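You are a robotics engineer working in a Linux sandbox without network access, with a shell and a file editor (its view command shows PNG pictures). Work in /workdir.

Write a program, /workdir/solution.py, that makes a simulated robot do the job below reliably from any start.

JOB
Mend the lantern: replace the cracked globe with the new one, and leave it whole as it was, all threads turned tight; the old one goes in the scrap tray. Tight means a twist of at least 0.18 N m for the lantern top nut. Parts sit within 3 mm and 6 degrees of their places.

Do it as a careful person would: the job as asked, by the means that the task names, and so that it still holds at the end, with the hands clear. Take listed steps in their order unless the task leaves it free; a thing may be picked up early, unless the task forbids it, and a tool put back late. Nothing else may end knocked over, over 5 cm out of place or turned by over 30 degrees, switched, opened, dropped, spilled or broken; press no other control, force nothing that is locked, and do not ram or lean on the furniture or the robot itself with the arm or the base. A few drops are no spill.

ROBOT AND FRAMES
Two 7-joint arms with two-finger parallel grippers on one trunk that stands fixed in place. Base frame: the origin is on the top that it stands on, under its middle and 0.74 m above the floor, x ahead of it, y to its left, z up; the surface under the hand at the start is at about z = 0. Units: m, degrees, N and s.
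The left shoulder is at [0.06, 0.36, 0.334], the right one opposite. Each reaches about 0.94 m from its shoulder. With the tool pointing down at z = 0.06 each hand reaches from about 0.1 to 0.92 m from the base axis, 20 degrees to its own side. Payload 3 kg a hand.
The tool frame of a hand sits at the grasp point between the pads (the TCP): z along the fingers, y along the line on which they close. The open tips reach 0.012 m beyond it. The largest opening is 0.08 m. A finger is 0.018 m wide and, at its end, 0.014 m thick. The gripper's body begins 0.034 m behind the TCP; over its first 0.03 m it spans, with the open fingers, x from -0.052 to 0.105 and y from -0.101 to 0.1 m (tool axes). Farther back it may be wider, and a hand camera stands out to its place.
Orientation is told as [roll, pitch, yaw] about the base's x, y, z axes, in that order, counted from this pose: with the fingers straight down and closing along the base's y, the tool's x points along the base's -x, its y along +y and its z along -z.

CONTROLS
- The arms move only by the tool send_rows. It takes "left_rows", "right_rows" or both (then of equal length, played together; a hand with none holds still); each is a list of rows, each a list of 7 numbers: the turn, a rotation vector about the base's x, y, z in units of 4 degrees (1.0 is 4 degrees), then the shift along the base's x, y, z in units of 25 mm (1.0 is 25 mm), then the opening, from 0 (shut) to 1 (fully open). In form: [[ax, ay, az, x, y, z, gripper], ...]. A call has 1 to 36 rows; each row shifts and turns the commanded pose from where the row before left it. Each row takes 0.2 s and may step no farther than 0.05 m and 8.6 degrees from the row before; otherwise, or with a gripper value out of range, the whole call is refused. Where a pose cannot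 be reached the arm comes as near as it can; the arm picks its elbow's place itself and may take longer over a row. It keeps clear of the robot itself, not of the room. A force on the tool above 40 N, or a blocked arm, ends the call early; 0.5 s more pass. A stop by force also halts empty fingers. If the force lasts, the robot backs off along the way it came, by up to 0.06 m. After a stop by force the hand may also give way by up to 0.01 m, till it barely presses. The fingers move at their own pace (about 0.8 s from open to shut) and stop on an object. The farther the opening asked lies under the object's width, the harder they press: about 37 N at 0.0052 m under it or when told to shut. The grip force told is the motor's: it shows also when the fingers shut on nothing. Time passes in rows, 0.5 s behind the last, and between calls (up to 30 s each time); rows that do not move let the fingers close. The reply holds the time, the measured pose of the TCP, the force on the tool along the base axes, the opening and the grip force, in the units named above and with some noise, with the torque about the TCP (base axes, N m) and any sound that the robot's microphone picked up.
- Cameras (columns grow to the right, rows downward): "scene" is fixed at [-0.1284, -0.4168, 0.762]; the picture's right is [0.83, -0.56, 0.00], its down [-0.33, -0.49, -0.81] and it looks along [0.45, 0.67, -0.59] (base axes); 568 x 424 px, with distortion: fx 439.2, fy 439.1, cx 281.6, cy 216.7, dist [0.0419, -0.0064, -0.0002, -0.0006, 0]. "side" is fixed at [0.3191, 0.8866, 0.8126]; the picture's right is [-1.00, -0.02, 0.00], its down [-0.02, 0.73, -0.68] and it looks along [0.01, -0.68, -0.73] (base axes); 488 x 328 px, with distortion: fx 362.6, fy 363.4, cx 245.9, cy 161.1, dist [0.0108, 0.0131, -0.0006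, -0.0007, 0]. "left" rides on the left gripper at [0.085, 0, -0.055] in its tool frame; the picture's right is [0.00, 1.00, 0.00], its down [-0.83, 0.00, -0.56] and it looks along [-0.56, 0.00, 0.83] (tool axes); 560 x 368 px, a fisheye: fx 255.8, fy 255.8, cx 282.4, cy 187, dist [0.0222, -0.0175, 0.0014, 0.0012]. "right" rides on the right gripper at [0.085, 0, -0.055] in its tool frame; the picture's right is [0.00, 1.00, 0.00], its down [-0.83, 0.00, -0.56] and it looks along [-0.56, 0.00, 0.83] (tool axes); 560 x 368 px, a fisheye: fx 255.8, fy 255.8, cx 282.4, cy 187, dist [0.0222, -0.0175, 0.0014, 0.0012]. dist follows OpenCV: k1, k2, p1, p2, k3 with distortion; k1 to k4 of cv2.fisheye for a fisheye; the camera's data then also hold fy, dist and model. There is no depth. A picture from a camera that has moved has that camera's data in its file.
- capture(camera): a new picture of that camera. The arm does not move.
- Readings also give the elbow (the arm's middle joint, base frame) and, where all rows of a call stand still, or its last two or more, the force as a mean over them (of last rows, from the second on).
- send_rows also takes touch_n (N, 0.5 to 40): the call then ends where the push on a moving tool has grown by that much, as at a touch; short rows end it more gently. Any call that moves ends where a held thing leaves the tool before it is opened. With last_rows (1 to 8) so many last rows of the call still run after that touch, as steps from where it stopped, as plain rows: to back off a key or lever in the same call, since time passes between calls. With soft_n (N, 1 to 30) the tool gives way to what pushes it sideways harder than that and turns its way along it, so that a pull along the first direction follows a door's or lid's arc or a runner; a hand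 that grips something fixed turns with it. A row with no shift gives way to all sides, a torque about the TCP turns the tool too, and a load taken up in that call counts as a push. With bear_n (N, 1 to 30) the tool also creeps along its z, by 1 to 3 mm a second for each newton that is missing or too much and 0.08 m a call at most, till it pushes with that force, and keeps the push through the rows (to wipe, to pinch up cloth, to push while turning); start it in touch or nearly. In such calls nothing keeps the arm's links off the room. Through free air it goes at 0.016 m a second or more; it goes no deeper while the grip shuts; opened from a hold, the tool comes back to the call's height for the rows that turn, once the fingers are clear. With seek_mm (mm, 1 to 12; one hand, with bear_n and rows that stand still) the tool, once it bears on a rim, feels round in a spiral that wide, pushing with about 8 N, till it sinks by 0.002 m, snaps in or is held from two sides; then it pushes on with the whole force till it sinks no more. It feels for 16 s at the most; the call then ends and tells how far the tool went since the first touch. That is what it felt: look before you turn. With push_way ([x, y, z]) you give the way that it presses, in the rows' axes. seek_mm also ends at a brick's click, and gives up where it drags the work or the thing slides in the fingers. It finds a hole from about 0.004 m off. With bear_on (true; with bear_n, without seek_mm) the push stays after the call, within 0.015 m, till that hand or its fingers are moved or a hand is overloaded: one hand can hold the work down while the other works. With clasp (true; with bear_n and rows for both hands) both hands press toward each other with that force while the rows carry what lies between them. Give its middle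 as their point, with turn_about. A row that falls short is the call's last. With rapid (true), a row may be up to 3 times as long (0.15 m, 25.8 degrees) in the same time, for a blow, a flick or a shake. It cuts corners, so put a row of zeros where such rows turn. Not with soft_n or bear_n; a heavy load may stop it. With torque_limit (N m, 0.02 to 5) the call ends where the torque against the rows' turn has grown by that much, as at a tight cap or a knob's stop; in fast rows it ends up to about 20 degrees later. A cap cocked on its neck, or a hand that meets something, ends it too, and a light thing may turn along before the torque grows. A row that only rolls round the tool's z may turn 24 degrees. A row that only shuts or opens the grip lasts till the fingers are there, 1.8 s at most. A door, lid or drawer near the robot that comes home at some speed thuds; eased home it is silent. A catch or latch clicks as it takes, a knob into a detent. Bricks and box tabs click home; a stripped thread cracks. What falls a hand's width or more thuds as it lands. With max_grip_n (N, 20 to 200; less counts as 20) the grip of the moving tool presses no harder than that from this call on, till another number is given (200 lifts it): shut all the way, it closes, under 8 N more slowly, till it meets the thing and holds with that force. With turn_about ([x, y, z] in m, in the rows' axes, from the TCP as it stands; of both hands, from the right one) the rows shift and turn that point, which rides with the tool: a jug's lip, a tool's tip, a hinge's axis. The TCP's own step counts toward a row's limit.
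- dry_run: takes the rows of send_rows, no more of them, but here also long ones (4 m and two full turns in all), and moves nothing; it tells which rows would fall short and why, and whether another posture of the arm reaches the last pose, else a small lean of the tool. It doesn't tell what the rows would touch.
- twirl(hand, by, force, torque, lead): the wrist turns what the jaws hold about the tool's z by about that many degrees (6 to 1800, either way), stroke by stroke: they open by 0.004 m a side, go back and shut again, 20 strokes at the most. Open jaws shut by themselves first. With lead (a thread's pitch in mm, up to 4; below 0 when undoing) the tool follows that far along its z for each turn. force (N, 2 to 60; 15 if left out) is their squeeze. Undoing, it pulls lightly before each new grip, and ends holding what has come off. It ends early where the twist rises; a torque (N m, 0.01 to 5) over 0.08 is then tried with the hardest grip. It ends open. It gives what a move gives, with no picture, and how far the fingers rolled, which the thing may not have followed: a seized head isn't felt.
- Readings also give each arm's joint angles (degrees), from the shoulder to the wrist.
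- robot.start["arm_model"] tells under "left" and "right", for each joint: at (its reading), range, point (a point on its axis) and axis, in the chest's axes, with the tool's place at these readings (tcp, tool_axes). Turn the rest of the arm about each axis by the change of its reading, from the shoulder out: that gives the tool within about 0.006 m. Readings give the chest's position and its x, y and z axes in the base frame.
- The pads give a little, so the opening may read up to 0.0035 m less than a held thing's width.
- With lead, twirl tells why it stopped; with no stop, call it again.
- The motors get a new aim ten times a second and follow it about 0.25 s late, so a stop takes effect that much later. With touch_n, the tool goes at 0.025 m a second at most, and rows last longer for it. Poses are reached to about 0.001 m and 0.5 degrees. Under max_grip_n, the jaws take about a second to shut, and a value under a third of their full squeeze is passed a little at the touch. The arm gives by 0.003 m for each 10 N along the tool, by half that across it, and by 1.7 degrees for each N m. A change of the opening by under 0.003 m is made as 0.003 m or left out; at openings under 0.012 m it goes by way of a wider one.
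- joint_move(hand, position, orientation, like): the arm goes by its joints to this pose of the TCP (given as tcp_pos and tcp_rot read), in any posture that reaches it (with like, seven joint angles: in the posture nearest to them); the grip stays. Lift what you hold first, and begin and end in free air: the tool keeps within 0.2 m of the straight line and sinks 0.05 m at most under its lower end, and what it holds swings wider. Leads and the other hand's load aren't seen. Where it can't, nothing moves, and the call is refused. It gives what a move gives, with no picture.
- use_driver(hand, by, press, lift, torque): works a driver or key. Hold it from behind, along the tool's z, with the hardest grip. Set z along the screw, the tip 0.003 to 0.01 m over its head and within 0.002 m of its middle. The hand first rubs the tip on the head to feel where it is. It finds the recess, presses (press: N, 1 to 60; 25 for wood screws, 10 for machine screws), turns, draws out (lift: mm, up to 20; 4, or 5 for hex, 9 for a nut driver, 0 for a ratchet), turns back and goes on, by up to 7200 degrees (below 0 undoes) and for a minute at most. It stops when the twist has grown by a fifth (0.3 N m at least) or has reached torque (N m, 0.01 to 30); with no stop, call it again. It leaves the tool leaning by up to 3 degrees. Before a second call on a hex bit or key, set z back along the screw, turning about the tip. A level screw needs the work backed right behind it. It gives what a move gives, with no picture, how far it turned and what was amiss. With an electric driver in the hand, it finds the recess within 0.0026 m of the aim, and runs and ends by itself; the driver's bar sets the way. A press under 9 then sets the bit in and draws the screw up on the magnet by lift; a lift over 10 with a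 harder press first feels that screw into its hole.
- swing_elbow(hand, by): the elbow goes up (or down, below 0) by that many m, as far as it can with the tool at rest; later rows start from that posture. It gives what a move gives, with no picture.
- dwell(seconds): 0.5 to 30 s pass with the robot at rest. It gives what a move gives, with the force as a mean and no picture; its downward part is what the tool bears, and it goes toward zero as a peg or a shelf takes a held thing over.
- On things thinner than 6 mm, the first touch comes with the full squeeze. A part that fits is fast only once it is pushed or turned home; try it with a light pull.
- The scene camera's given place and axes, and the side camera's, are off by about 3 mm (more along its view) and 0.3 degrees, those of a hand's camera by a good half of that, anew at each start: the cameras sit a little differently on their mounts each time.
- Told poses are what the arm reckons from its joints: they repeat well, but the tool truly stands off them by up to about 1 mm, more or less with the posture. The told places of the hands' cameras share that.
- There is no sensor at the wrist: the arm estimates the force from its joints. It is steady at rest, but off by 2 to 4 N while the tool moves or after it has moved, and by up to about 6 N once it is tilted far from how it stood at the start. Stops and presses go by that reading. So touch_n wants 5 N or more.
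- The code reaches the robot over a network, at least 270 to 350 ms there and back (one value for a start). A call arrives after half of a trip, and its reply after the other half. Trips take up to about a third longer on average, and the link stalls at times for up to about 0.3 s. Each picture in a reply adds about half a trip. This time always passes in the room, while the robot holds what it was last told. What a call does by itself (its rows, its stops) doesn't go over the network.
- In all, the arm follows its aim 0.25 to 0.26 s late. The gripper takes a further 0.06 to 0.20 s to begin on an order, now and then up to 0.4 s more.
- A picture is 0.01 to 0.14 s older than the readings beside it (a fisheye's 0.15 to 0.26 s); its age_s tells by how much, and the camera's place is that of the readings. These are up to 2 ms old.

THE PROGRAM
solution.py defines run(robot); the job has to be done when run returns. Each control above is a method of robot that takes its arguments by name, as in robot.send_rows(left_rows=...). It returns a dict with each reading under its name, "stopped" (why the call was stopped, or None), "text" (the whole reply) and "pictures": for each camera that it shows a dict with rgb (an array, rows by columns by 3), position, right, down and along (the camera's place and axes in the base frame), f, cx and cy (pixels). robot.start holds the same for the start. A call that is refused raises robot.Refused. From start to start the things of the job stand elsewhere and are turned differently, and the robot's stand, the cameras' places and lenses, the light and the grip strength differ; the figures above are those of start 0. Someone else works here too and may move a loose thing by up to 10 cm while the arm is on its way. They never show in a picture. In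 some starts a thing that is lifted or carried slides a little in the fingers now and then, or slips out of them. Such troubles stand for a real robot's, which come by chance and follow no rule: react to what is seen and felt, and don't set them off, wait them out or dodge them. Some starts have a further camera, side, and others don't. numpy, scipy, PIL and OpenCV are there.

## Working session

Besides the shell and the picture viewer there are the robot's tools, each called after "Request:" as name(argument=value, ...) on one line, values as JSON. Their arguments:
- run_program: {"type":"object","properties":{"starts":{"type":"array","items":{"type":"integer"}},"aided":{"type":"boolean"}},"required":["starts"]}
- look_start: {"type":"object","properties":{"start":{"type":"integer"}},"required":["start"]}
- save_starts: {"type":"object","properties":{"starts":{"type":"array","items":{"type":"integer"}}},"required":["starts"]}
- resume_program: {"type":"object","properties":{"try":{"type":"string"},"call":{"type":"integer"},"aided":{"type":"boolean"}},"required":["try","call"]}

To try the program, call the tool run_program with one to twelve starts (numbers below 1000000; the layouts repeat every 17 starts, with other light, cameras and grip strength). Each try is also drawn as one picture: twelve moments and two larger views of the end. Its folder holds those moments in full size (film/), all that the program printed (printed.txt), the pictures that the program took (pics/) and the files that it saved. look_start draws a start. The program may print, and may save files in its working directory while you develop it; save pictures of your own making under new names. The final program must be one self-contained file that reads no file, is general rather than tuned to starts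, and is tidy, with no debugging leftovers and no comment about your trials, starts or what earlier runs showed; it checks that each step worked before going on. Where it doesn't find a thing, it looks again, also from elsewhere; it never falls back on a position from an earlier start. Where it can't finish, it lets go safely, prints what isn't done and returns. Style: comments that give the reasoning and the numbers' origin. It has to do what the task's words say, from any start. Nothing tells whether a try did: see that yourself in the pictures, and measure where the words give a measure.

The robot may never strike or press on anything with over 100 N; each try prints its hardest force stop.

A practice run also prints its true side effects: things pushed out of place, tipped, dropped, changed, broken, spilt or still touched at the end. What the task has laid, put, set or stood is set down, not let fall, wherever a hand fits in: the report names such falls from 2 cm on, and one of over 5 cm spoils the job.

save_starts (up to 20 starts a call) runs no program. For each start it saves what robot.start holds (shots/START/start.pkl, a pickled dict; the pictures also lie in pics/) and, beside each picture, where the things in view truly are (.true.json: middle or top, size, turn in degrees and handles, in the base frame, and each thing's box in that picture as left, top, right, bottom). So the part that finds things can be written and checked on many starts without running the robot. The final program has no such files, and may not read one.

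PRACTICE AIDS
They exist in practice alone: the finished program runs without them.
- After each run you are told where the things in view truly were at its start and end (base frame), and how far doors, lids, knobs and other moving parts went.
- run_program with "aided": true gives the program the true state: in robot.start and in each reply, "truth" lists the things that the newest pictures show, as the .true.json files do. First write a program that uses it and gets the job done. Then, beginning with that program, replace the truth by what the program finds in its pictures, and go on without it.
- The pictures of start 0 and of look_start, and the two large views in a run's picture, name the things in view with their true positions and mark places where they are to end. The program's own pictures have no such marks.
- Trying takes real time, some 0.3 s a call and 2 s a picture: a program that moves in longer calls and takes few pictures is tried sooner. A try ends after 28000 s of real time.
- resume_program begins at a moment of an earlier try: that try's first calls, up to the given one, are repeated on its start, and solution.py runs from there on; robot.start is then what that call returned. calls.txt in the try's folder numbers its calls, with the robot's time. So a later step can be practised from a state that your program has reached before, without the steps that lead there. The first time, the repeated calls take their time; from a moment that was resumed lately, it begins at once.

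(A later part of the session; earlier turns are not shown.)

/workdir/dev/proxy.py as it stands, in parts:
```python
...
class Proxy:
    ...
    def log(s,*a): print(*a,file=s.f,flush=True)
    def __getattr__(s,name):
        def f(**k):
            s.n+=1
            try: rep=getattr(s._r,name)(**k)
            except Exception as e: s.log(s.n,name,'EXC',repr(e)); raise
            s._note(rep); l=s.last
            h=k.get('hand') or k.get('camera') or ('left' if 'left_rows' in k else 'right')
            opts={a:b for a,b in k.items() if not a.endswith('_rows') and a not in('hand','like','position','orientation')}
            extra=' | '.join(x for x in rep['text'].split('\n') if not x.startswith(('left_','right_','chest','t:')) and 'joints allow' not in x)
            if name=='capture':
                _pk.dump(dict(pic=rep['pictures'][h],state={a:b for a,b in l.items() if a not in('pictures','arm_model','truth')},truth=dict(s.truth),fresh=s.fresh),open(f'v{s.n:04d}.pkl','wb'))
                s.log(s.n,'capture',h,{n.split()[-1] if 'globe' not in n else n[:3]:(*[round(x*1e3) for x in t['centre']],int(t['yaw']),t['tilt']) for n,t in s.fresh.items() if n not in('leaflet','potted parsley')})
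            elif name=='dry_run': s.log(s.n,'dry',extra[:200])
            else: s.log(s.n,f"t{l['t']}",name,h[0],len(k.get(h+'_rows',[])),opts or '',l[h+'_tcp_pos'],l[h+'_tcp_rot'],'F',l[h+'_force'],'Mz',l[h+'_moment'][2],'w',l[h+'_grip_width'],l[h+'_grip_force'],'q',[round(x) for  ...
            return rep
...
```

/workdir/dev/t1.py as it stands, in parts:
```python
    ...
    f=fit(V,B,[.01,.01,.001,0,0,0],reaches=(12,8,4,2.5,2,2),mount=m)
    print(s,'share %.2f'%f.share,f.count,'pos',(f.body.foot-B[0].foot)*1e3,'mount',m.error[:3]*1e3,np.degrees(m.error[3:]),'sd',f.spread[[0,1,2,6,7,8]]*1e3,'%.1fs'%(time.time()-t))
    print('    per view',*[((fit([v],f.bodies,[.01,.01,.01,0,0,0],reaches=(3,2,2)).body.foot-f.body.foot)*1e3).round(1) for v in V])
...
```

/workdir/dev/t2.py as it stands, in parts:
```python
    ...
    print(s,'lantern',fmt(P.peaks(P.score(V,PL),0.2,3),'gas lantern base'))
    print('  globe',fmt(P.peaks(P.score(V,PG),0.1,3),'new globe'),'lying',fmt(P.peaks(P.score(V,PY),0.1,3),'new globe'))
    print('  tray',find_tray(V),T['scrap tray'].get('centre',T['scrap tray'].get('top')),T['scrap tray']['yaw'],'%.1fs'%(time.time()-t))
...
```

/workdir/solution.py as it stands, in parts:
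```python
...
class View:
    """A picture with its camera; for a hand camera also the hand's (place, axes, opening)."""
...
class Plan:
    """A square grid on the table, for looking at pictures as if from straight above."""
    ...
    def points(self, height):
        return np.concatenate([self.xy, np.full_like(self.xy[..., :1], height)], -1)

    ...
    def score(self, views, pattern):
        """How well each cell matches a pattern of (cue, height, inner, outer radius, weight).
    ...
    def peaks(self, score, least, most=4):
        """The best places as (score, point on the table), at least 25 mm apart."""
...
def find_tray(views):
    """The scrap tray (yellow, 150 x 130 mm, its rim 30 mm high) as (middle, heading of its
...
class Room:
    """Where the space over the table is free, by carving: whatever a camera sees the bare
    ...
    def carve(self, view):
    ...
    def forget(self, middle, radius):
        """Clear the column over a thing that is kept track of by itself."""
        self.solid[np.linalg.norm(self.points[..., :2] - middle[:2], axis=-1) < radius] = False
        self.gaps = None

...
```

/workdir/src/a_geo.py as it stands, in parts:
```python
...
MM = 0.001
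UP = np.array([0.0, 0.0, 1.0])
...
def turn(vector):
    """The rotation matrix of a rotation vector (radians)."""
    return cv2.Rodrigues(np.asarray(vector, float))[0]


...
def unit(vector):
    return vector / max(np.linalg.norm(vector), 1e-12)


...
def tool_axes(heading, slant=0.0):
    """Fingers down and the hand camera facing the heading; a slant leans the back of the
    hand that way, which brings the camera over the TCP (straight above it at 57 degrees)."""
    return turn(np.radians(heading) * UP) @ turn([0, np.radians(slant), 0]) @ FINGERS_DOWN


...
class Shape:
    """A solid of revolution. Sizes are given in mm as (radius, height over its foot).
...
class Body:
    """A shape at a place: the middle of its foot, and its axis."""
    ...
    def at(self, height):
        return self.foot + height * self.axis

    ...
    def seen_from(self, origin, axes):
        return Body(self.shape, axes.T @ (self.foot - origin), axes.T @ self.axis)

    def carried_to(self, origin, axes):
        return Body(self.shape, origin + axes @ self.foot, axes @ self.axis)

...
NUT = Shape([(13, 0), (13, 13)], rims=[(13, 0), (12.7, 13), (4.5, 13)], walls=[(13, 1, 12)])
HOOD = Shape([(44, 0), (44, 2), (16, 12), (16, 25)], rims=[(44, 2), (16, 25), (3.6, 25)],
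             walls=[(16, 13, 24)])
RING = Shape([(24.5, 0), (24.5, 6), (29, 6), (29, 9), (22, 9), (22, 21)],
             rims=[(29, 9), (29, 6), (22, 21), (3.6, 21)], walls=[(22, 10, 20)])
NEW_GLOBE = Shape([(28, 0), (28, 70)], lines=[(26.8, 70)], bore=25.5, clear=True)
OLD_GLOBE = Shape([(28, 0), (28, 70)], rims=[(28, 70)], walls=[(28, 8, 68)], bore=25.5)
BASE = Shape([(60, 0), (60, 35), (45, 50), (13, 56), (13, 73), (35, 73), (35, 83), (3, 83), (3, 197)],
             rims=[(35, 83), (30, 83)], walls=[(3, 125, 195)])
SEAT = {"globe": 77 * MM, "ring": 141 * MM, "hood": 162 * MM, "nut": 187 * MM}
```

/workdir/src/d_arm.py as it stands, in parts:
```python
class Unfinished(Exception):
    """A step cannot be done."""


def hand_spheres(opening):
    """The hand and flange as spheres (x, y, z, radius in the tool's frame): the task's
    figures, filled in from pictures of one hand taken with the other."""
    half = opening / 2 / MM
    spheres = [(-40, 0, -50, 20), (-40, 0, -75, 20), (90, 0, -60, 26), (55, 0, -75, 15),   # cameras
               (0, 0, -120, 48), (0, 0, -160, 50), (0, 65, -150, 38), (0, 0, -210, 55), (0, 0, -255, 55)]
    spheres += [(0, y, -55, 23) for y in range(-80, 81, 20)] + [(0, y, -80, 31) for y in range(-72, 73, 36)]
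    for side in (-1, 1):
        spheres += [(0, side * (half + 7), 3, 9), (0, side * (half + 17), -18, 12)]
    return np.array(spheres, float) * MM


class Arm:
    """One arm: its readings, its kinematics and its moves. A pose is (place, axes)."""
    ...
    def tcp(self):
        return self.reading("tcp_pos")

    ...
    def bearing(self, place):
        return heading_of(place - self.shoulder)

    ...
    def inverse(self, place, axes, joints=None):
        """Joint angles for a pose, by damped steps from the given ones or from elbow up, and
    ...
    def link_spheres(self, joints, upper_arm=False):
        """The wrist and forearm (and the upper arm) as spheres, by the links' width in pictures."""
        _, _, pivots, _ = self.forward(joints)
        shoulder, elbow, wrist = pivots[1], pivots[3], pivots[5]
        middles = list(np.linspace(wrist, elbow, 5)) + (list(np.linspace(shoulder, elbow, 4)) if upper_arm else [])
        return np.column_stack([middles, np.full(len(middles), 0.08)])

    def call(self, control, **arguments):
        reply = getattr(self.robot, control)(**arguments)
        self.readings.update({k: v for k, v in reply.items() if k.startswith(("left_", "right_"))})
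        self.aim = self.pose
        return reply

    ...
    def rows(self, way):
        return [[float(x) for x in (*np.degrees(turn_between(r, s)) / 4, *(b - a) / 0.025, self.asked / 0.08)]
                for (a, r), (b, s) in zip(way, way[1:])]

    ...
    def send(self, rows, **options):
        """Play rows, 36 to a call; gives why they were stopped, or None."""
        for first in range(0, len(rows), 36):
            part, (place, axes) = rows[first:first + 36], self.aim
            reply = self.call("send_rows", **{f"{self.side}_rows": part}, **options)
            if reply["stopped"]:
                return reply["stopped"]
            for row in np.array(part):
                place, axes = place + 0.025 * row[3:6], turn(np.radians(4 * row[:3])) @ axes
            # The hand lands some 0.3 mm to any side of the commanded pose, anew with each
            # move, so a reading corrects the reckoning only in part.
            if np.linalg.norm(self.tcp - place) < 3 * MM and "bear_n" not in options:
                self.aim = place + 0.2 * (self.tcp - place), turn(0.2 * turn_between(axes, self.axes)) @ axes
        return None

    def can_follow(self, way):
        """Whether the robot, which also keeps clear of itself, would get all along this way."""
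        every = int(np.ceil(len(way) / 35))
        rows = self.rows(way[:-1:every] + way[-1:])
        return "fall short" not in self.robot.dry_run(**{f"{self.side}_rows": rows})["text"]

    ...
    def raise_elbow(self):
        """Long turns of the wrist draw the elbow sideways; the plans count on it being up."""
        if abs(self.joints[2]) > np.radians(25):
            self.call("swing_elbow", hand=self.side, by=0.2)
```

View /workdir/dev/a.png

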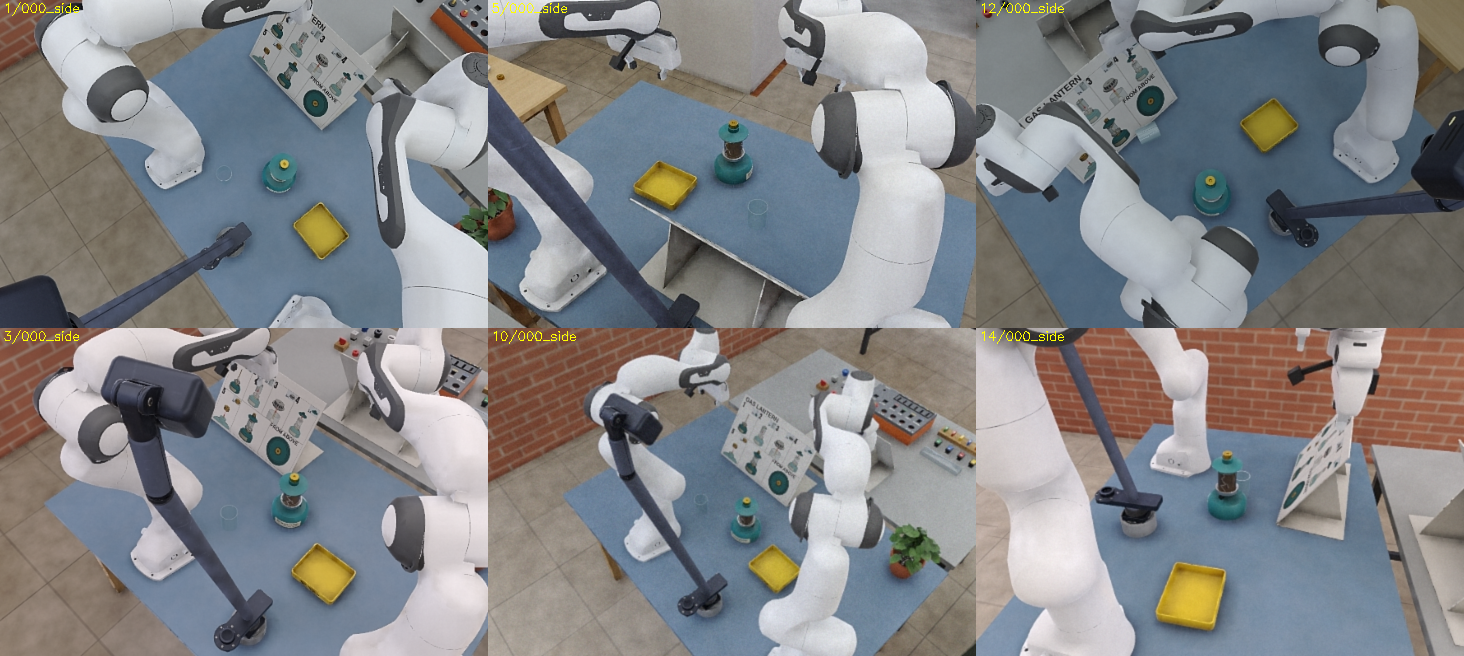

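```bash
cd /workdir; python3 - <<'E'
s=open('src/d_arm.py').read()
s=s.replace('''            if reply["stopped"]:
                return reply["stopped"]
''','''            if reply["stopped"] or "out of reach" in reply["text"]:
                return reply["stopped"] or "out of reach"
''')
s=s.replace('''class Unfinished(Exception):
    """A step cannot be done."""
''','''class Unfinished(Exception):
    """A step did not work."""


class NoWay(Unfinished):
    """The arm cannot get there without coming too near something."""
''')
open('src/d_arm.py','w').write(s)
s=open('src/a_geo.py').read()
s=s.replace('''SEAT = {"globe": 77 * MM, "ring": 141 * MM, "hood": 162 * MM, "nut": 187 * MM}''','''TRAY = Shape([(100, 0), (100, 30)], clear=True)   # the circle round it; it hides nothing


class Part:
    """A part of the lantern: its shape, the height of its foot in the whole lantern, and how
    it is held: the TCP's height over its foot and its width there (mm), and the hand's slant."""

    def __init__(self, shape, seat, grip, width, slant=0.0, force=200):
        self.shape, self.seat, self.grip, self.width = shape, seat * MM, grip * MM, width * MM
        self.slant, self.force = slant, force


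PARTS = {
    "nut": Part(NUT, 187, 13.7, 25),
    "hood": Part(HOOD, 162, 25.7, 32),
    "ring": Part(RING, 141, 24.5, 44),
    "old globe": Part(OLD_GLOBE, 77, 58, 56, slant=45, force=20),
    "new globe": Part(NEW_GLOBE, 77, 58, 56, slant=45, force=20),
}
ROD_TOP = BASE.height
TRAY_FLOOR = 4 * MM''')
open('src/a_geo.py','w').write(s)
E
cat > src/e_bench.py <<'E'
class Bench:
    """What stands where, and how the working arm gets about without touching it."""

    def __init__(self, robot):
        readings = dict(robot.start)
        self.robot = robot
        self.arm, self.other = Arm(robot, readings, "right"), Arm(robot, readings, "left")
        self.room = Room()
        self.things = {}      # name: Body, of everything that is not in the hand
        self.stack = []       # the names of the parts on the lantern, bottom to top
        self.held = None      # the name of the part in the hand
        self.in_hand = None   # its Body in the tool's frame

    def look(self):
        view = self.arm.look()
        self.room.carve(view)
        return view

    def bodies(self, *but):
        return [body for name, body in self.things.items() if name not in but]

    def clearance(self, poses, joints, opening, ignore=()):
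        """The least gap that the hand, its load and the forearm keep to anything else."""
        hand = hand_spheres(opening)
        if self.held:
            hull = self.in_hand.hull()
            hand = np.vstack([hand, np.column_stack([hull, np.zeros(len(hull))])])
        spheres = np.vstack([np.column_stack([place + hand[:, :3] @ axes.T, hand[:, 3]]) for place, axes in poses]
                            + [self.arm.link_spheres(q) for q in joints])
        middles, radii = spheres[:, :3], spheres[:, 3]
        others = self.other.link_spheres(self.other.joints, upper_arm=True)
        gaps = [self.room.gap(middles),
                (np.linalg.norm(middles[:, None] - others[:, :3], axis=-1) - others[:, 3] - 0.02).min(1),
                np.where(radii > 12.5 * MM, middles[:, 2], 1.0)]   # only the fingers may go down to the table
        gaps += [body.gap(middles) for body in self.bodies(*ignore)]
        return (np.min(gaps, 0) - radii).min()

    def rate(self, poses, opening, ignore=()):
        """How good these poses are, from 0 to 2, by the room left in the joints (full marks at
        25 degrees) and round the hand (at 40 mm); below 0 if they will not do."""
        joints, margin = [None], 25.0
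        for pose in poses:
            angles, room = self.arm.inverse(*pose, joints[-1])
            joints.append(angles)
            margin = min(margin, room)
            if margin < 4:
                return -1.0
        gap = self.clearance(poses, joints[1:], opening, ignore)
        return margin / 25 + min(gap / 0.04, 1) if gap > 3 * MM else -1.0

    def options(self, place, slants, rise, opening, ignore=(), twists=None):
        """The tool's axes with which the TCP can come straight down to a place from `rise`
        above it, as (worth, axes), the best first. Less turning counts as a little better."""
        arm, found = self.arm, []
        for twist in arm.mid_twist + np.arange(-150, 151, 15) if twists is None else twists:
            for slant in slants:
                axes = tool_axes(arm.bearing(place) + twist, slant)
                worth = self.rate([(place + share * rise * UP, axes) for share in (0, 0.4, 1)], opening, ignore)
                if worth > 0:
                    found.append((worth - abs(twist - arm.twist(*arm.aim)) / 900, axes))
        return sorted(found, key=lambda option: -option[0])

    def route(self, place, axes):
        """A way to a pose: straight up, across at the lowest height that keeps 20 mm from
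        everything (by a midway point if need be), and straight down. None if there is none."""
        arm = self.arm
        start, start_axes = arm.aim
        midway = arm.shoulder + 0.45 * unit((start + place - 2 * arm.shoulder) * [1, 1, 0])
        for detour in (False, True):
            for height in np.arange(max(start[2], place[2]), 0.5, 0.025):
                ends = [(np.r_[start[:2], height], start_axes), (np.r_[place[:2], height], axes)]
                if detour:
                    ends.insert(1, (np.r_[midway[:2], height], tool_axes(arm.bearing(midway) + arm.mid_twist)))
                across = arm.way(ends)
                if self.clearance(across, [], arm.opening) > 0.02 and self.rate(across[::2], arm.opening) > 0:
                    return arm.way([arm.aim, ends[0]]), across, arm.way([ends[-1], (place, axes)])
        return None

    def check(self, stopped):
        """After a move that should have met nothing."""
        if stopped:
            raise Unfinished(f"the hand was stopped: {stopped}")

    def move(self, place=None, axes=None, **options):
        self.check(self.arm.move(place, axes, **options))

    def go(self, place, axes, onward=None):
        """Go to a pose through free air, and make sure that the arm can go on from there to the
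        place `onward`. Gives False, with the hand somewhere in free air, if it cannot."""
        arm, route = self.arm, self.route(place, axes)
        if route is None:
            return False
        up, across, down = route
        pieces = [up] + [across[first:first + 15] for first in range(0, len(across) - 1, 14)] + [down]
        for way in pieces:
            way = [arm.aim] + way[1:]
            beyond = arm.way([way[-1], (onward, axes)])[1:] if way[-1] is down[-1] and onward is not None else []
            if way[-1] is not up[-1]:
                arm.raise_elbow()
            if not arm.can_follow(way + beyond):
                return False
            if np.abs(np.array(arm.rows(way))[:, :6]).max() > 0.004:
                self.check(arm.send(arm.rows(way)))
        return True

    def hover(self, place, slants, rise, opening, ignore=(), twists=None):
        """Bring the TCP to `rise` above a place, turned so that it can come down there."""
        for _, axes in self.options(place, slants, rise, opening, ignore, twists)[:6]:
            if self.go(place + rise * UP, axes, onward=place):
                return axes
        raise NoWay(f"no clear way to {np.round(place, 2)}")

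    def free_spots(self, radius, near):
        """Bare places on the table for a thing of this radius, the handiest first."""
        spots = Plan(near, 0.4, 0.02).points(0.0).reshape(-1, 3)
        room = np.min([self.room.gap(spots + 8 * MM * UP)] + [body.gap(spots) for body in self.bodies()], 0) - radius
        reach = np.linalg.norm((spots - self.arm.shoulder)[:, :2], axis=1)
        # The palm is 0.2 m long, so 90 mm all round lets it come in at any heading.
        cost = np.linalg.norm(spots - near, axis=1) + 4 * np.maximum(0.09 - room, 0) + np.maximum(abs(reach - 0.5) - 0.12, 0) * 3
        cost[room < 0.025] = np.inf
        found = []
        while len(found) < 6 and np.isfinite(cost.min()):
            found.append(spots[cost.argmin()])
            cost[np.linalg.norm(spots - found[-1], axis=1) < 0.05] = np.inf
        return found

    def change_arms(self):
        """Put the working arm aside, upright over its own corner of the table, and take the other."""
        arm = self.arm
        side = np.sign(arm.shoulder[1])
        aside = np.array([0.36, 0.76 * side, 0.46])
        if not self.go(aside, tool_axes(arm.bearing(aside))):
            raise NoWay(f"the {arm.side} arm cannot make way")
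        arm.raise_elbow()
        self.arm, self.other = self.other, self.arm
E
cat > src/f_job.py <<'E'
RESTING = [0.01, 0.01, 0, 0, 0, 0]   # a fit's slack for a thing on its support: it can only shift
LANTERN_LOOK = [("teal", 0.168, 0.022, 0.04, 0.5), ("yellow", 0.2, 0, 0.011, 0.3),
                ("teal", 0.04, 0.045, 0.055, 0.2), ("teal", 0.168, 0.05, 0.06, -0.1)]
STANDING_GLOBE_LOOK = [("line", 0.07, 0.0255, 0.028, 1.0), ("line", 0.07, 0, 0.021, -0.7),
                       ("line", 0.07, 0.033, 0.04, -0.5)]
LYING_GLOBE_LOOK = [("glass", 0.028, 0, 0.026, 1.0), ("glass", 0.028, 0.05, 0.06, -1.0)]


class Job(Bench):
    def survey(self):
        for picture in self.robot.start["pictures"].values():
            if picture.get("model") != "fisheye":
                self.room.carve(View(picture))
        views = []
        self.arm, self.other = self.other, self.arm
        self.move(np.array([0.42, 0.45, 0.42]), tool_axes(15, 25))
        views.append(self.look())
        self.change_arms()
        for place, heading, slant in [((0.5, -0.1, 0.38), 30, 30), ((0.27, -0.02, 0.38), 45, 30),
                                      ((0.3, 0.2, 0.38), 50, 30), ((0.5, 0.14, 0.38), 45, 20)]:
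            self.arm.raise_elbow()
            self.arm.move(np.array(place), tool_axes(heading, slant))
            views.append(self.look())
        plan = Plan()
        lantern = plan.peaks(plan.score(views, LANTERN_LOOK), 0.65, 1)
        tray = find_tray(views)
        globe = plan.peaks(plan.score(views, STANDING_GLOBE_LOOK), 0.4, 1)
        if not (lantern and tray and globe):
            raise Unfinished("not found")
        self.stack = ["old globe", "ring", "hood", "nut"]
        self.set_lantern(lantern[0][1])
        self.things["tray"] = Body(TRAY, tray[0])
        self.things["new globe"] = Body(NEW_GLOBE, globe[0][1])
        for body in self.bodies():
            self.room.forget(body.foot, body.shape.radius + 0.025)

    @property
    def lantern(self):
        return self.things["base"].foot

    def set_lantern(self, place):
        place = place * [1, 1, 0]
        self.things["base"] = Body(BASE, place)
        for name in self.stack:
            self.things[name] = Body(PARTS[name].shape, place + PARTS[name].seat * UP)

    def calibrate(self):
        arm, views = self.arm, []
        for height, twist, slant in [(0.29, 45, 0), (0.245, -70, 0), (0.25, 0, 35), (0.24, 20, 0), (0.24, 110, 0),
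                                     (0.24, 190, 0), (0.25, 140, 30)]:
            pose = self.lantern + height * UP, tool_axes(arm.bearing(self.lantern) + twist, slant)
            if self.rate([pose], 0.08) > 0 and self.go(*pose):
                views.append(self.look())
        top = [self.things["hood"], self.things["nut"]]
        found = fit(views, top, [0.01, 0.01, 0.001, 0, 0, 0], reaches=(12, 8, 4, 2.5, 2, 2), mount=arm.mount)
        if found.share < 0.5 or len(views) < 4:
            raise Unfinished("calibration")
        self.set_lantern(found.body.foot)

    def sight_lantern(self, view):
        bodies = [self.things[name] for name in ["base"] + self.stack[1:]]
        others = self.bodies("base", *self.stack[1:]) + ([self.in_hand.carried_to(*self.arm.pose)] if self.held else [])
        return fit([view], bodies, RESTING, others=others)

    def fit_in_hand(self, view, body):
        pose = self.arm.pose
        found = fit([view], [body.carried_to(*pose)], [4 * MM, 0.7 * MM, 4 * MM, 0.01, 0.05, 0.01], frame=pose[1],
                    others=self.bodies(), reaches=(12, 8, 4, 2.5, 2))
        return found.body.seen_from(*pose), found.share

    def close_on(self, name):
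        arm, part = self.arm, PARTS[name]
        arm.grip(0, part.force)
        if abs(arm.opening - part.width + MM) > 3 * MM:
            raise Unfinished(f"the fingers missed the {name}")

    def take_up(self, name):
        view = self.look()
        body = self.things.pop(name)
        body = fit([view], [body], RESTING, others=self.bodies()).body
        if name in self.stack:
            self.stack.remove(name)
        self.held, self.in_hand = name, body.seen_from(*self.arm.pose)
        self.as_seen = self.fit_in_hand(view, self.in_hand)[0]

    def reach_for(self, name, twists=None):
        arm, part = self.arm, PARTS[name]
        on_lantern = name in self.stack
        opening = min(part.width + 0.026, 0.08)
        ignore = ["base", *self.stack] if on_lantern else [name]
        grip = self.things[name].at(part.grip)
        rise = max(0.05, ROD_TOP + 0.035 - grip[2]) if on_lantern else 0.05
        arm.asked = opening
        axes = self.hover(grip, [part.slant], rise, opening, ignore, twists)
        view = self.look()
        if on_lantern:
            found = self.sight_lantern(view)
        found = fit([view], [self.things[name]], RESTING, others=self.bodies(name), reaches=(16, 8, 4, 2.5, 2))
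        if found.share < 0.35:
            raise Unfinished(f"the {name} is not there")
        self.things[name] = found.body
        grip = found.body.at(part.grip)
        self.move(grip + rise * UP)
        self.move(grip, step=0.005, touch_n=8)

    def pick(self, name):
        on_lantern = name in self.stack
        self.reach_for(name)
        self.close_on(name)
        self.take_up(name)
        foot = self.in_hand.carried_to(*self.arm.pose).foot
        self.move(self.arm.aim[0] + (ROD_TOP + 0.012 - foot[2] if on_lantern else 0.03) * UP, step=0.006)

    def bring(self, foot, rise, ignore=(), twists=None):
        """Hold the load upright, `rise` above the place for its foot; gives the pose for setting it there."""
        arm, part = self.arm, PARTS[self.held]
        axes = self.hover(foot + part.grip * UP, [part.slant], rise, arm.opening, ignore, twists)
        view = self.look()
        seen, share = self.fit_in_hand(view, self.as_seen)
        self.in_hand = Body(part.shape, self.in_hand.foot + seen.foot - self.as_seen.foot,
                            self.in_hand.axis + seen.axis - self.as_seen.axis) if 0 else self.in_hand
        if "base" in ignore:
            self.sight_lantern(view)
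        axes = turn(np.cross(axes @ self.in_hand.axis, UP)) @ axes
        place = foot - axes @ self.in_hand.foot
        self.move(place + rise * UP, axes)
        return place

    def lower(self, place):
        """Down until the load touches; gives how far above the place that was."""
        arm = self.arm
        stopped = arm.move(place - 5 * MM * UP, step=0.002, touch_n=6)
        return arm.tcp[2] - place[2]

    def let_go(self, rise=0.05):
        arm, name = self.arm, self.held
        body = self.in_hand.carried_to(*arm.pose)
        arm.grip(PARTS[name].width + 0.024)
        self.held = None
        self.things[name] = body
        self.move(arm.aim[0] + rise * UP, step=0.01)

    def set_down(self, foot, ignore=()):
        name = self.held
        place = self.bring(foot, 0.03, ignore)
        self.lower(place)
        self.let_go()
        self.things[name] = Body(PARTS[name].shape, foot)

    def put_aside(self):
        for spot in self.free_spots(PARTS[self.held].shape.radius, self.lantern):
            try:
                return self.set_down(spot)
            except NoWay:
                continue
        raise NoWay("no room on the table")

    def roll(self, degrees, step, **options):
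        count = int(np.ceil(abs(degrees) / step))
        return self.arm.send([[0, 0, degrees / count / 4, 0, 0, 0, self.arm.asked / 0.08]] * count, **options)

    def undo_nut(self):
        arm = self.arm
        self.reach_for("nut", twists=np.arange(-60, 61, 15))
        self.close_on("nut")
        self.roll(60, 4, bear_n=20)
        self.roll(40, 4, bear_n=20, torque_limit=0.2)
        arm.grip(0.04)
        self.move(self.lantern + (PARTS["nut"].seat + PARTS["nut"].grip + 0.5 * MM) * UP)
        for _ in range(6):
            arm.raise_elbow()
            reply = arm.call("twirl", hand=arm.side, by=-720, force=20, lead=-1.25)
            if reply["stopped"] and "come off" in reply["stopped"]:
                break
        else:
            raise Unfinished("the nut does not come off")
        self.close_on("nut")
        self.things["nut"] = Body(NUT, arm.tcp - PARTS["nut"].grip * UP)
        self.take_up("nut")
        self.move(arm.aim[0] + 0.02 * UP, step=0.004)

    def seat(self):
        name = self.held
        part = PARTS[name]
        place = self.bring(self.lantern + part.seat * UP, ROD_TOP + 0.022 - part.seat, ["base", *self.stack])
        high = self.lower(place)
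        return place, high
E
cat > dev/trace.py <<'E'
_fit=fit; _R=[None]
def fit(views,bodies,slack,*a,**k):
    f=_fit(views,bodies,slack,*a,**k); nm={id(v):n for n,v in globals().items() if isinstance(v,Shape)}
    if _R[0] and not getattr(_R[0],'quiet',0): _R[0].log('   fit',[nm.get(id(b.shape)) for b in bodies],'dof',int(np.count_nonzero(slack)),'share %.2f'%f.share,f.count,'at',f.body.foot*1e3,'d',(f.body.foot-bodies[0].foot)*1e3,'tilt',np.degrees(f.body.axis[:2]),'sd',f.spread[:3]*1e3)
    return f
import traceback as _tb
def traced(robot,body):
    r=Proxy(robot); _R[0]=r
    try: body(r)
    except Exception as e: r.log(_tb.format_exc()); print('EXC',repr(e)[:300])
E
cat > dev/e9.py <<'E'
def run(robot):
    def body(r):
        j=Job(r); j.survey(); r.log({n:b.foot*1e3 for n,b in j.things.items()}); j.calibrate(); r.log('mount',j.arm.mount.error*1e3)
        j.undo_nut(); j.put_aside()
        for n in('hood','ring'): j.pick(n); j.put_aside()
        j.pick('old globe'); j.set_down(j.things['tray'].foot+TRAY_FLOOR*UP,['tray'])
        for n in('new globe','ring','hood'):
            j.pick(n); r.log('SEAT',n,j.seat()); j.let_go(0.09 if 'globe' in n else 0.06); j.stack.append(n); j.set_lantern(j.lantern); v=j.look(); fit([v],[j.things[n]],RESTING,others=j.bodies(n))
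        j.pick('nut'); r.log('SEAT nut',j.seat()); j.look()
        _pk.dump(dict(things={n:(b.foot,b.axis) for n,b in j.things.items()},mount=j.arm.mount.error),open('state.pkl','wb'))
    traced(robot,body)
E
cat > dev/build.sh <<'E'
#!/bin/bash
# build.sh            -> final solution ; build.sh x.py -> sources + proxy + experiment
cd /workdir; first=1; : > solution.py
for f in src/[a-y]_*.py; do [ $first = 1 ] || printf '\n\n' >> solution.py; first=0; cat $f >> solution.py; done
if [ -n "$1" ]; then printf '\n\n' >> solution.py; cat dev/proxy.py dev/trace.py >> solution.py; for x in "$@"; do cat dev/$x >> solution.py; done; fi
python3 -m py_compile solution.py
E
sed -i "s/ and 'joints allow' not in x)/ and 'joints allow' not in x and 'stops so far' not in x)/" dev/proxy.py
dev/build.sh e9.py
```

```text
(no output)
```

Request:
run_program(starts=[0,2], aided=true)

```text
start 0: the program ran to its end; ended at 415 s after 179 calls; force stops 0; side effects: none; picture: runs/010_start0/film.png
truly, at the start (base frame, m): gas lantern base middle [0.329, 0.187, 0.099], turned -11.0 degrees; new globe middle [0.209, 0.178, 0.035], turned -62.0 degrees; lantern hood middle [0.329, 0.187, 0.174], turned -11.0 degrees; lantern top nut middle [0.329, 0.187, 0.193], turned -11.0 degrees; cracked globe middle [0.329, 0.187, 0.112], turned -11.0 degrees; scrap tray top [0.27, -0.06, 0.004], turned -90.0 degrees; leaflet middle [0.567, 0.426, 0.133], turned -78.0 degrees
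truly, at the end (base frame, m): gas lantern base middle [0.328, 0.187, 0.099], turned -11.0 degrees; new globe middle [0.209, 0.178, 0.035], turned -62.0 degrees; vent ring middle [0.391, 0.066, 0.011], turned -128.0 degrees; lantern hood middle [0.508, -0.033, 0.013], turned -38.0 degrees; lantern top nut middle [0.468, 0.107, 0.007], turned 55.0 degrees; cracked globe middle [0.267, -0.06, 0.039], turned -4.0 degrees; scrap tray top [0.27, -0.06, 0.004], turned -90.0 degrees; scrap tray middle [0.27, -0.06, 0.015], turned -90.0 degrees
EXC NoWay('no clear way to [0.2  0.18 0.06]')

start 2: the program ran to its end; ended at 479 s after 93 calls; force stops 0; side effects: none; picture: runs/010_start2/film.png
truly, at the start (base frame, m): gas lantern base middle [0.207, 0.118, 0.099], turned -153.0 degrees; new globe middle [0.336, 0.104, 0.035], turned -125.0 degrees; lantern hood middle [0.207, 0.118, 0.174], turned -153.0 degrees; lantern top nut middle [0.207, 0.118, 0.193], turned -153.0 degrees; cracked globe middle [0.207, 0.118, 0.112], turned -153.0 degrees; scrap tray top [0.336, -0.091, 0.004], turned -63.0 degrees; leaflet middle [0.596, 0.244, 0.133], turned -94.0 degrees
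truly, at the end (base frame, m): gas lantern base middle [0.208, 0.118, 0.099], turned -147.0 degrees; new globe middle [0.336, 0.104, 0.035], turned -125.0 degrees; lantern hood middle [0.208, 0.119, 0.175], turned 98.0 degrees; lantern top nut middle [0.208, 0.118, 0.199], turned 126.0 degrees; cracked globe middle [0.208, 0.119, 0.112], turned -147.0 degrees; scrap tray top [0.336, -0.091, 0.004], turned -63.0 degrees; scrap tray middle [0.336, -0.091, 0.015], turned -63.0 degrees; leaflet middle [0.596, 0.244, 0.133], turned -94.0 degrees
EXC Unfinished('the nut does not come off')
```

```bash
cd /workdir; grep -v ' dry ' runs/010_start2/log.txt | cut -c1-300 | sed -n '28,200p' | grep -v capture | tail -32; echo; grep 'fit\|mount\|base' runs/010_start0/log.txt | grep -v capture | cut -c1-200; tail -22 runs/010_start0/log.txt | cut -c1-250
```

```text
70 t76.9 send_rows r 1  [0.2076, 0.1151, 0.2506] [-0.2, 30.1, -147.3] F [-0.4, 0.7, -0.5] Mz -0.16 w 0.0509 0.1 q [56, -8, 18, 147, -45, 24, -100] 
72 t80.8 send_rows r 14  [0.2066, 0.1197, 0.2506] [-0.1, -0.2, 132.7] F [0.8, 0.5, -0.8] Mz 0.06 w 0.0509 0.1 q [55, -2, 18, 134, 1, 48, -60] 
74 t82.2 send_rows r 1  [0.2064, 0.1197, 0.2505] [0.0, -0.1, 132.9] F [0.8, 0.1, -1.0] Mz 0.07 w 0.0509 0.1 q [55, -2, 18, 134, 1, 48, -61] 
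76 t83.9 send_rows r 1  [0.2049, 0.1201, 0.2503] [0.0, -0.1, 132.9] F [1.1, 0.3, -0.9] Mz 0.0 w 0.0509 0.1 q [55, -2, 18, 134, 1, 48, -60] 
77 t86.7 send_rows r 10 {'touch_n': 8} [0.2055, 0.1199, 0.2002] [0.0, -0.1, 132.9] F [0.7, 0.2, 1.3] Mz 0.16 w 0.0509 0.1 q [55, 3, 18, 136, -2, 41, -59] 
78 t88.2 send_rows r 1 {'max_grip_n': 200} [0.2058, 0.1201, 0.2005] [0.0, -0.1, 132.9] F [1.7, 1.4, 1.2] Mz 0.13 w 0.0242 41.0 q [55, 3, 18, 136, -2, 41, -59] 
79 t92.0 send_rows r 15 {'bear_n': 20} [0.2057, 0.1189, 0.2005] [-0.1, 0.3, -166.9] F [-3.4, -8.8, 21.2] Mz -0.02 w 0.0242 41.0 q [51, 3, 22, 136, -2, 40, -118] 
80 t94.8 send_rows r 10 {'bear_n': 20, 'torque_limit': 0.2} [0.2064, 0.1198, 0.201] [0.3, 0.2, -127.3] F [1.7, -8.6, 20.6] Mz 0.03 w 0.0242 40.7 q [49, 4, 24, 136, -3, 41, -158] 
81 t96.9 send_rows r 1  [0.2058, 0.119, 0.2006] [0.2, 0.2, -127.3] F [1.8, 0.2, -0.4] Mz 0.28 w 0.0403 0.1 q [48, 3, 25, 136, -3, 40, -158] 
82 t97.9 send_rows r 1  [0.2054, 0.1185, 0.1925] [0.1, -0.2, -126.8] F [0.3, 0.0, 0.6] Mz 0.18 w 0.0403 0.1 q [48, 4, 25, 136, -3, 40, -158] 
83 t161.7 twirl r 0 {'by': -720, 'force': 20, 'lead': -1.25} [0.2084, 0.1192, 0.1943] [0.2, -0.6, -127.3] F [0.5, 0.1, -1.1] Mz 0.09 w 0.048 0.0 q [34, 5, 39, 136, -5, 41, -156] fingers rolled: -720.0 | strokes: 5
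84 t162.8 swing_elbow r 0 {'by': 0.2} [0.2083, 0.1192, 0.1943] [0.2, -0.6, -127.3] F [0.5, 0.1, -1.1] Mz 0.09 w 0.048 0.0 q [34, 5, 39, 136, -5, 41, -156] right hand out of reach, approached as far as the arm can: row 1
85 t226.2 twirl r 0 {'by': -720, 'force': 20, 'lead': -1.25} [0.2078, 0.1192, 0.1963] [0.5, -0.5, -127.1] F [0.5, 0.0, -2.3] Mz 0.06 w 0.0468 0.1 q [29, 6, 44, 136, -6, 41, -155] fingers rolled: -720.0 | strokes: 5
86 t227.4 swing_elbow r 0 {'by': 0.2} [0.2078, 0.1192, 0.1963] [0.5, -0.5, -127.1] F [0.4, 0.0, -2.3] Mz 0.05 w 0.0468 0.1 q [29, 6, 44, 136, -6, 41, -155] right hand out of reach, approached as far as the arm can: row 1
87 t289.0 twirl r 0 {'by': -720, 'force': 20, 'lead': -1.25} [0.2079, 0.1195, 0.1977] [1.1, -0.5, -127.2] F [0.3, -0.7, -0.7] Mz 0.1 w 0.0458 0.1 q [27, 6, 46, 135, -7, 42, -154] fingers rolled: -720.0 | strokes: 5
88 t290.1 swing_elbow r 0 {'by': 0.2} [0.2079, 0.1195, 0.1976] [1.1, -0.5, -127.2] F [0.4, -0.7, -0.7] Mz 0.11 w 0.0458 0.1 q [27, 6, 46, 135, -7, 42, -154] right hand out of reach, approached as far as the arm can: row 1
89 t353.9 twirl r 0 {'by': -720, 'force': 20, 'lead': -1.25} [0.2082, 0.1191, 0.2008] [1.0, -0.5, -127.4] F [-0.2, -0.5, -1.0] Mz -0.1 w 0.0461 0.1 q [7, 9, 66, 135, -13, 43, -150] fingers rolled: -720.0 | strokes: 5
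90 t355.1 swing_elbow r 0 {'by': 0.2} [0.2082, 0.119, 0.2008] [1.0, -0.5, -127.4] F [-0.2, -0.5, -1.0] Mz -0.1 w 0.0461 0.0 q [7, 9, 66, 135, -13, 43, -150] right hand out of reach, approached as far as the arm can: row 1
91 t416.1 twirl r 0 {'by': -720, 'force': 20, 'lead': -1.25} [0.2082, 0.1193, 0.2032] [1.0, -0.3, -126.6] F [0.9, 1.3, -1.2] Mz -0.11 w 0.0396 0.1 q [6, 8, 66, 135, -12, 43, -151] fingers rolled: -720.0 | strokes: 5
92 t417.3 swing_elbow r 0 {'by': 0.2} [0.2082, 0.1193, 0.2032] [1.0, -0.3, -126.6] F [1.0, 1.3, -1.2] Mz -0.12 w 0.0396 0.1 q [6, 8, 66, 135, -12, 43, -151] right hand out of reach, approached as far as the arm can: row 1
93 t478.7 twirl r 0 {'by': -720, 'force': 20, 'lead': -1.25} [0.2079, 0.1184, 0.2051] [0.9, 0.1, -126.3] F [0.5, 1.7, -0.1] Mz -0.13 w 0.0384 0.1 q [4, 8, 68, 136, -12, 42, -152] fingers rolled: -720.0 | strokes: 5
Traceback (most recent call last):
  File "solution.py", line 1049, in traced
    try: body(r)
         ~~~~^^^
  File "solution.py", line 1054, in body
    j.undo_nut(); j.put_aside()
    ~~~~~~~~~~^^
  File "solution.py", line 1000, in undo_nut
    raise Unfinished("the nut does not come off")
<run_path>.Unfinished: the nut does not come off


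{'base': array([325., 185.,   0.]), 'old globe': array([325., 185.,  77.]), 'ring': array([325., 185., 141.]), 'hood': array([325., 185., 162.]), 'nut': array([325., 185., 187.]), 'tray': array([267.5
mount [-0.87  0.31  5.33 -0.44  0.09 -2.63]
82 t95.9 send_rows r 10 {'bear_n': 20, 'torque_limit': 0.2} [0.3287, 0.1873, 0.1996] [-0.2, 0.1, -174.1] F [-0.3, 1.1, 0.2] Mz 0.26 w 0.024 37.3 q [42, 21, 24, 113, -11, 48, -115] stopped in row 2 (ri
    j.pick(n); r.log('SEAT',n,j.seat()); j.let_go(0.09 if 'globe' in n else 0.06); j.stack.append(n); j.set_lantern(j.lantern); v=j.look(); fit([v],[j.things[n]],RESTING,others=j.bodies(n))
174 t405.5 send_rows r 6  [0.2678, -0.0613, 0.091] [0.1, 45.1, 100.3] F [0.4, 3.3, 1.6] Mz -0.09 w 0.0552 18.6 q [39, 20, 26, 136, -33, 71, -9] 
175 capture right {'base': (328, 187, 99, -11, 0), 'new': (209, 178, 35, -62, 0), 'ring': (391, 66, 11, -128, 0), 'hood': (508, -33, 13, -38, 0), 'nut': (468, 107, 7, 55, 0), 'cra': (267, -57, 67, -4, 0), 'tray': (270, -60, 15, -90, 0)}
176 t407.1 send_rows r 1  [0.2674, -0.0639, 0.0935] [0.1, 45.1, 100.3] F [0.1, 3.4, -0.1] Mz -0.19 w 0.0552 18.8 q [39, 20, 26, 136, -33, 71, -9] 
177 t411.5 send_rows r 18 {'touch_n': 6} [0.2678, -0.0638, 0.0632] [0.1, 45.1, 100.3] F [-0.8, 2.5, 0.9] Mz 0.11 w 0.0552 18.7 q [40, 25, 25, 135, -36, 69, -6] stopped in row 18 (right hand): the force on the tool changed by as much as was asked; the
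178 t413.0 send_rows r 1  [0.2679, -0.0638, 0.0632] [0.1, 45.1, 100.3] F [-0.5, 2.5, 0.8] Mz 0.11 w 0.08 0.1 q [40, 25, 25, 135, -36, 69, -6] 
179 t414.8 send_rows r 5  [0.2674, -0.0644, 0.1136] [0.1, 45.1, 100.3] F [-0.7, 1.4, -1.7] Mz 0.0 w 0.08 0.0 q [39, 16, 27, 137, -31, 73, -11] 
Traceback (most recent call last):
  File "solution.py", line 1049, in traced
    try: body(r)
         ~~~~^^^
  File "solution.py", line 1058, in body
    j.pick(n); r.log('SEAT',n,j.seat()); j.let_go(0.09 if 'globe' in n else 0.06); j.stack.append(n); j.set_lantern(j.lantern); v=j.look(); fit([v],[j.things[n]],RESTING,others=j.bodies(n))
    ~~~~~~^^^
  File "solution.py", line 932, in pick
    self.reach_for(name)
    ~~~~~~~~~~~~~~^^^^^^
  File "solution.py", line 918, in reach_for
    axes = self.hover(grip, [part.slant], rise, opening, ignore, twists)
  File "solution.py", line 798, in hover
    raise NoWay(f"no clear way to {np.round(place, 2)}")
<run_path>.NoWay: no clear way to [0.2  0.18 0.06]
```

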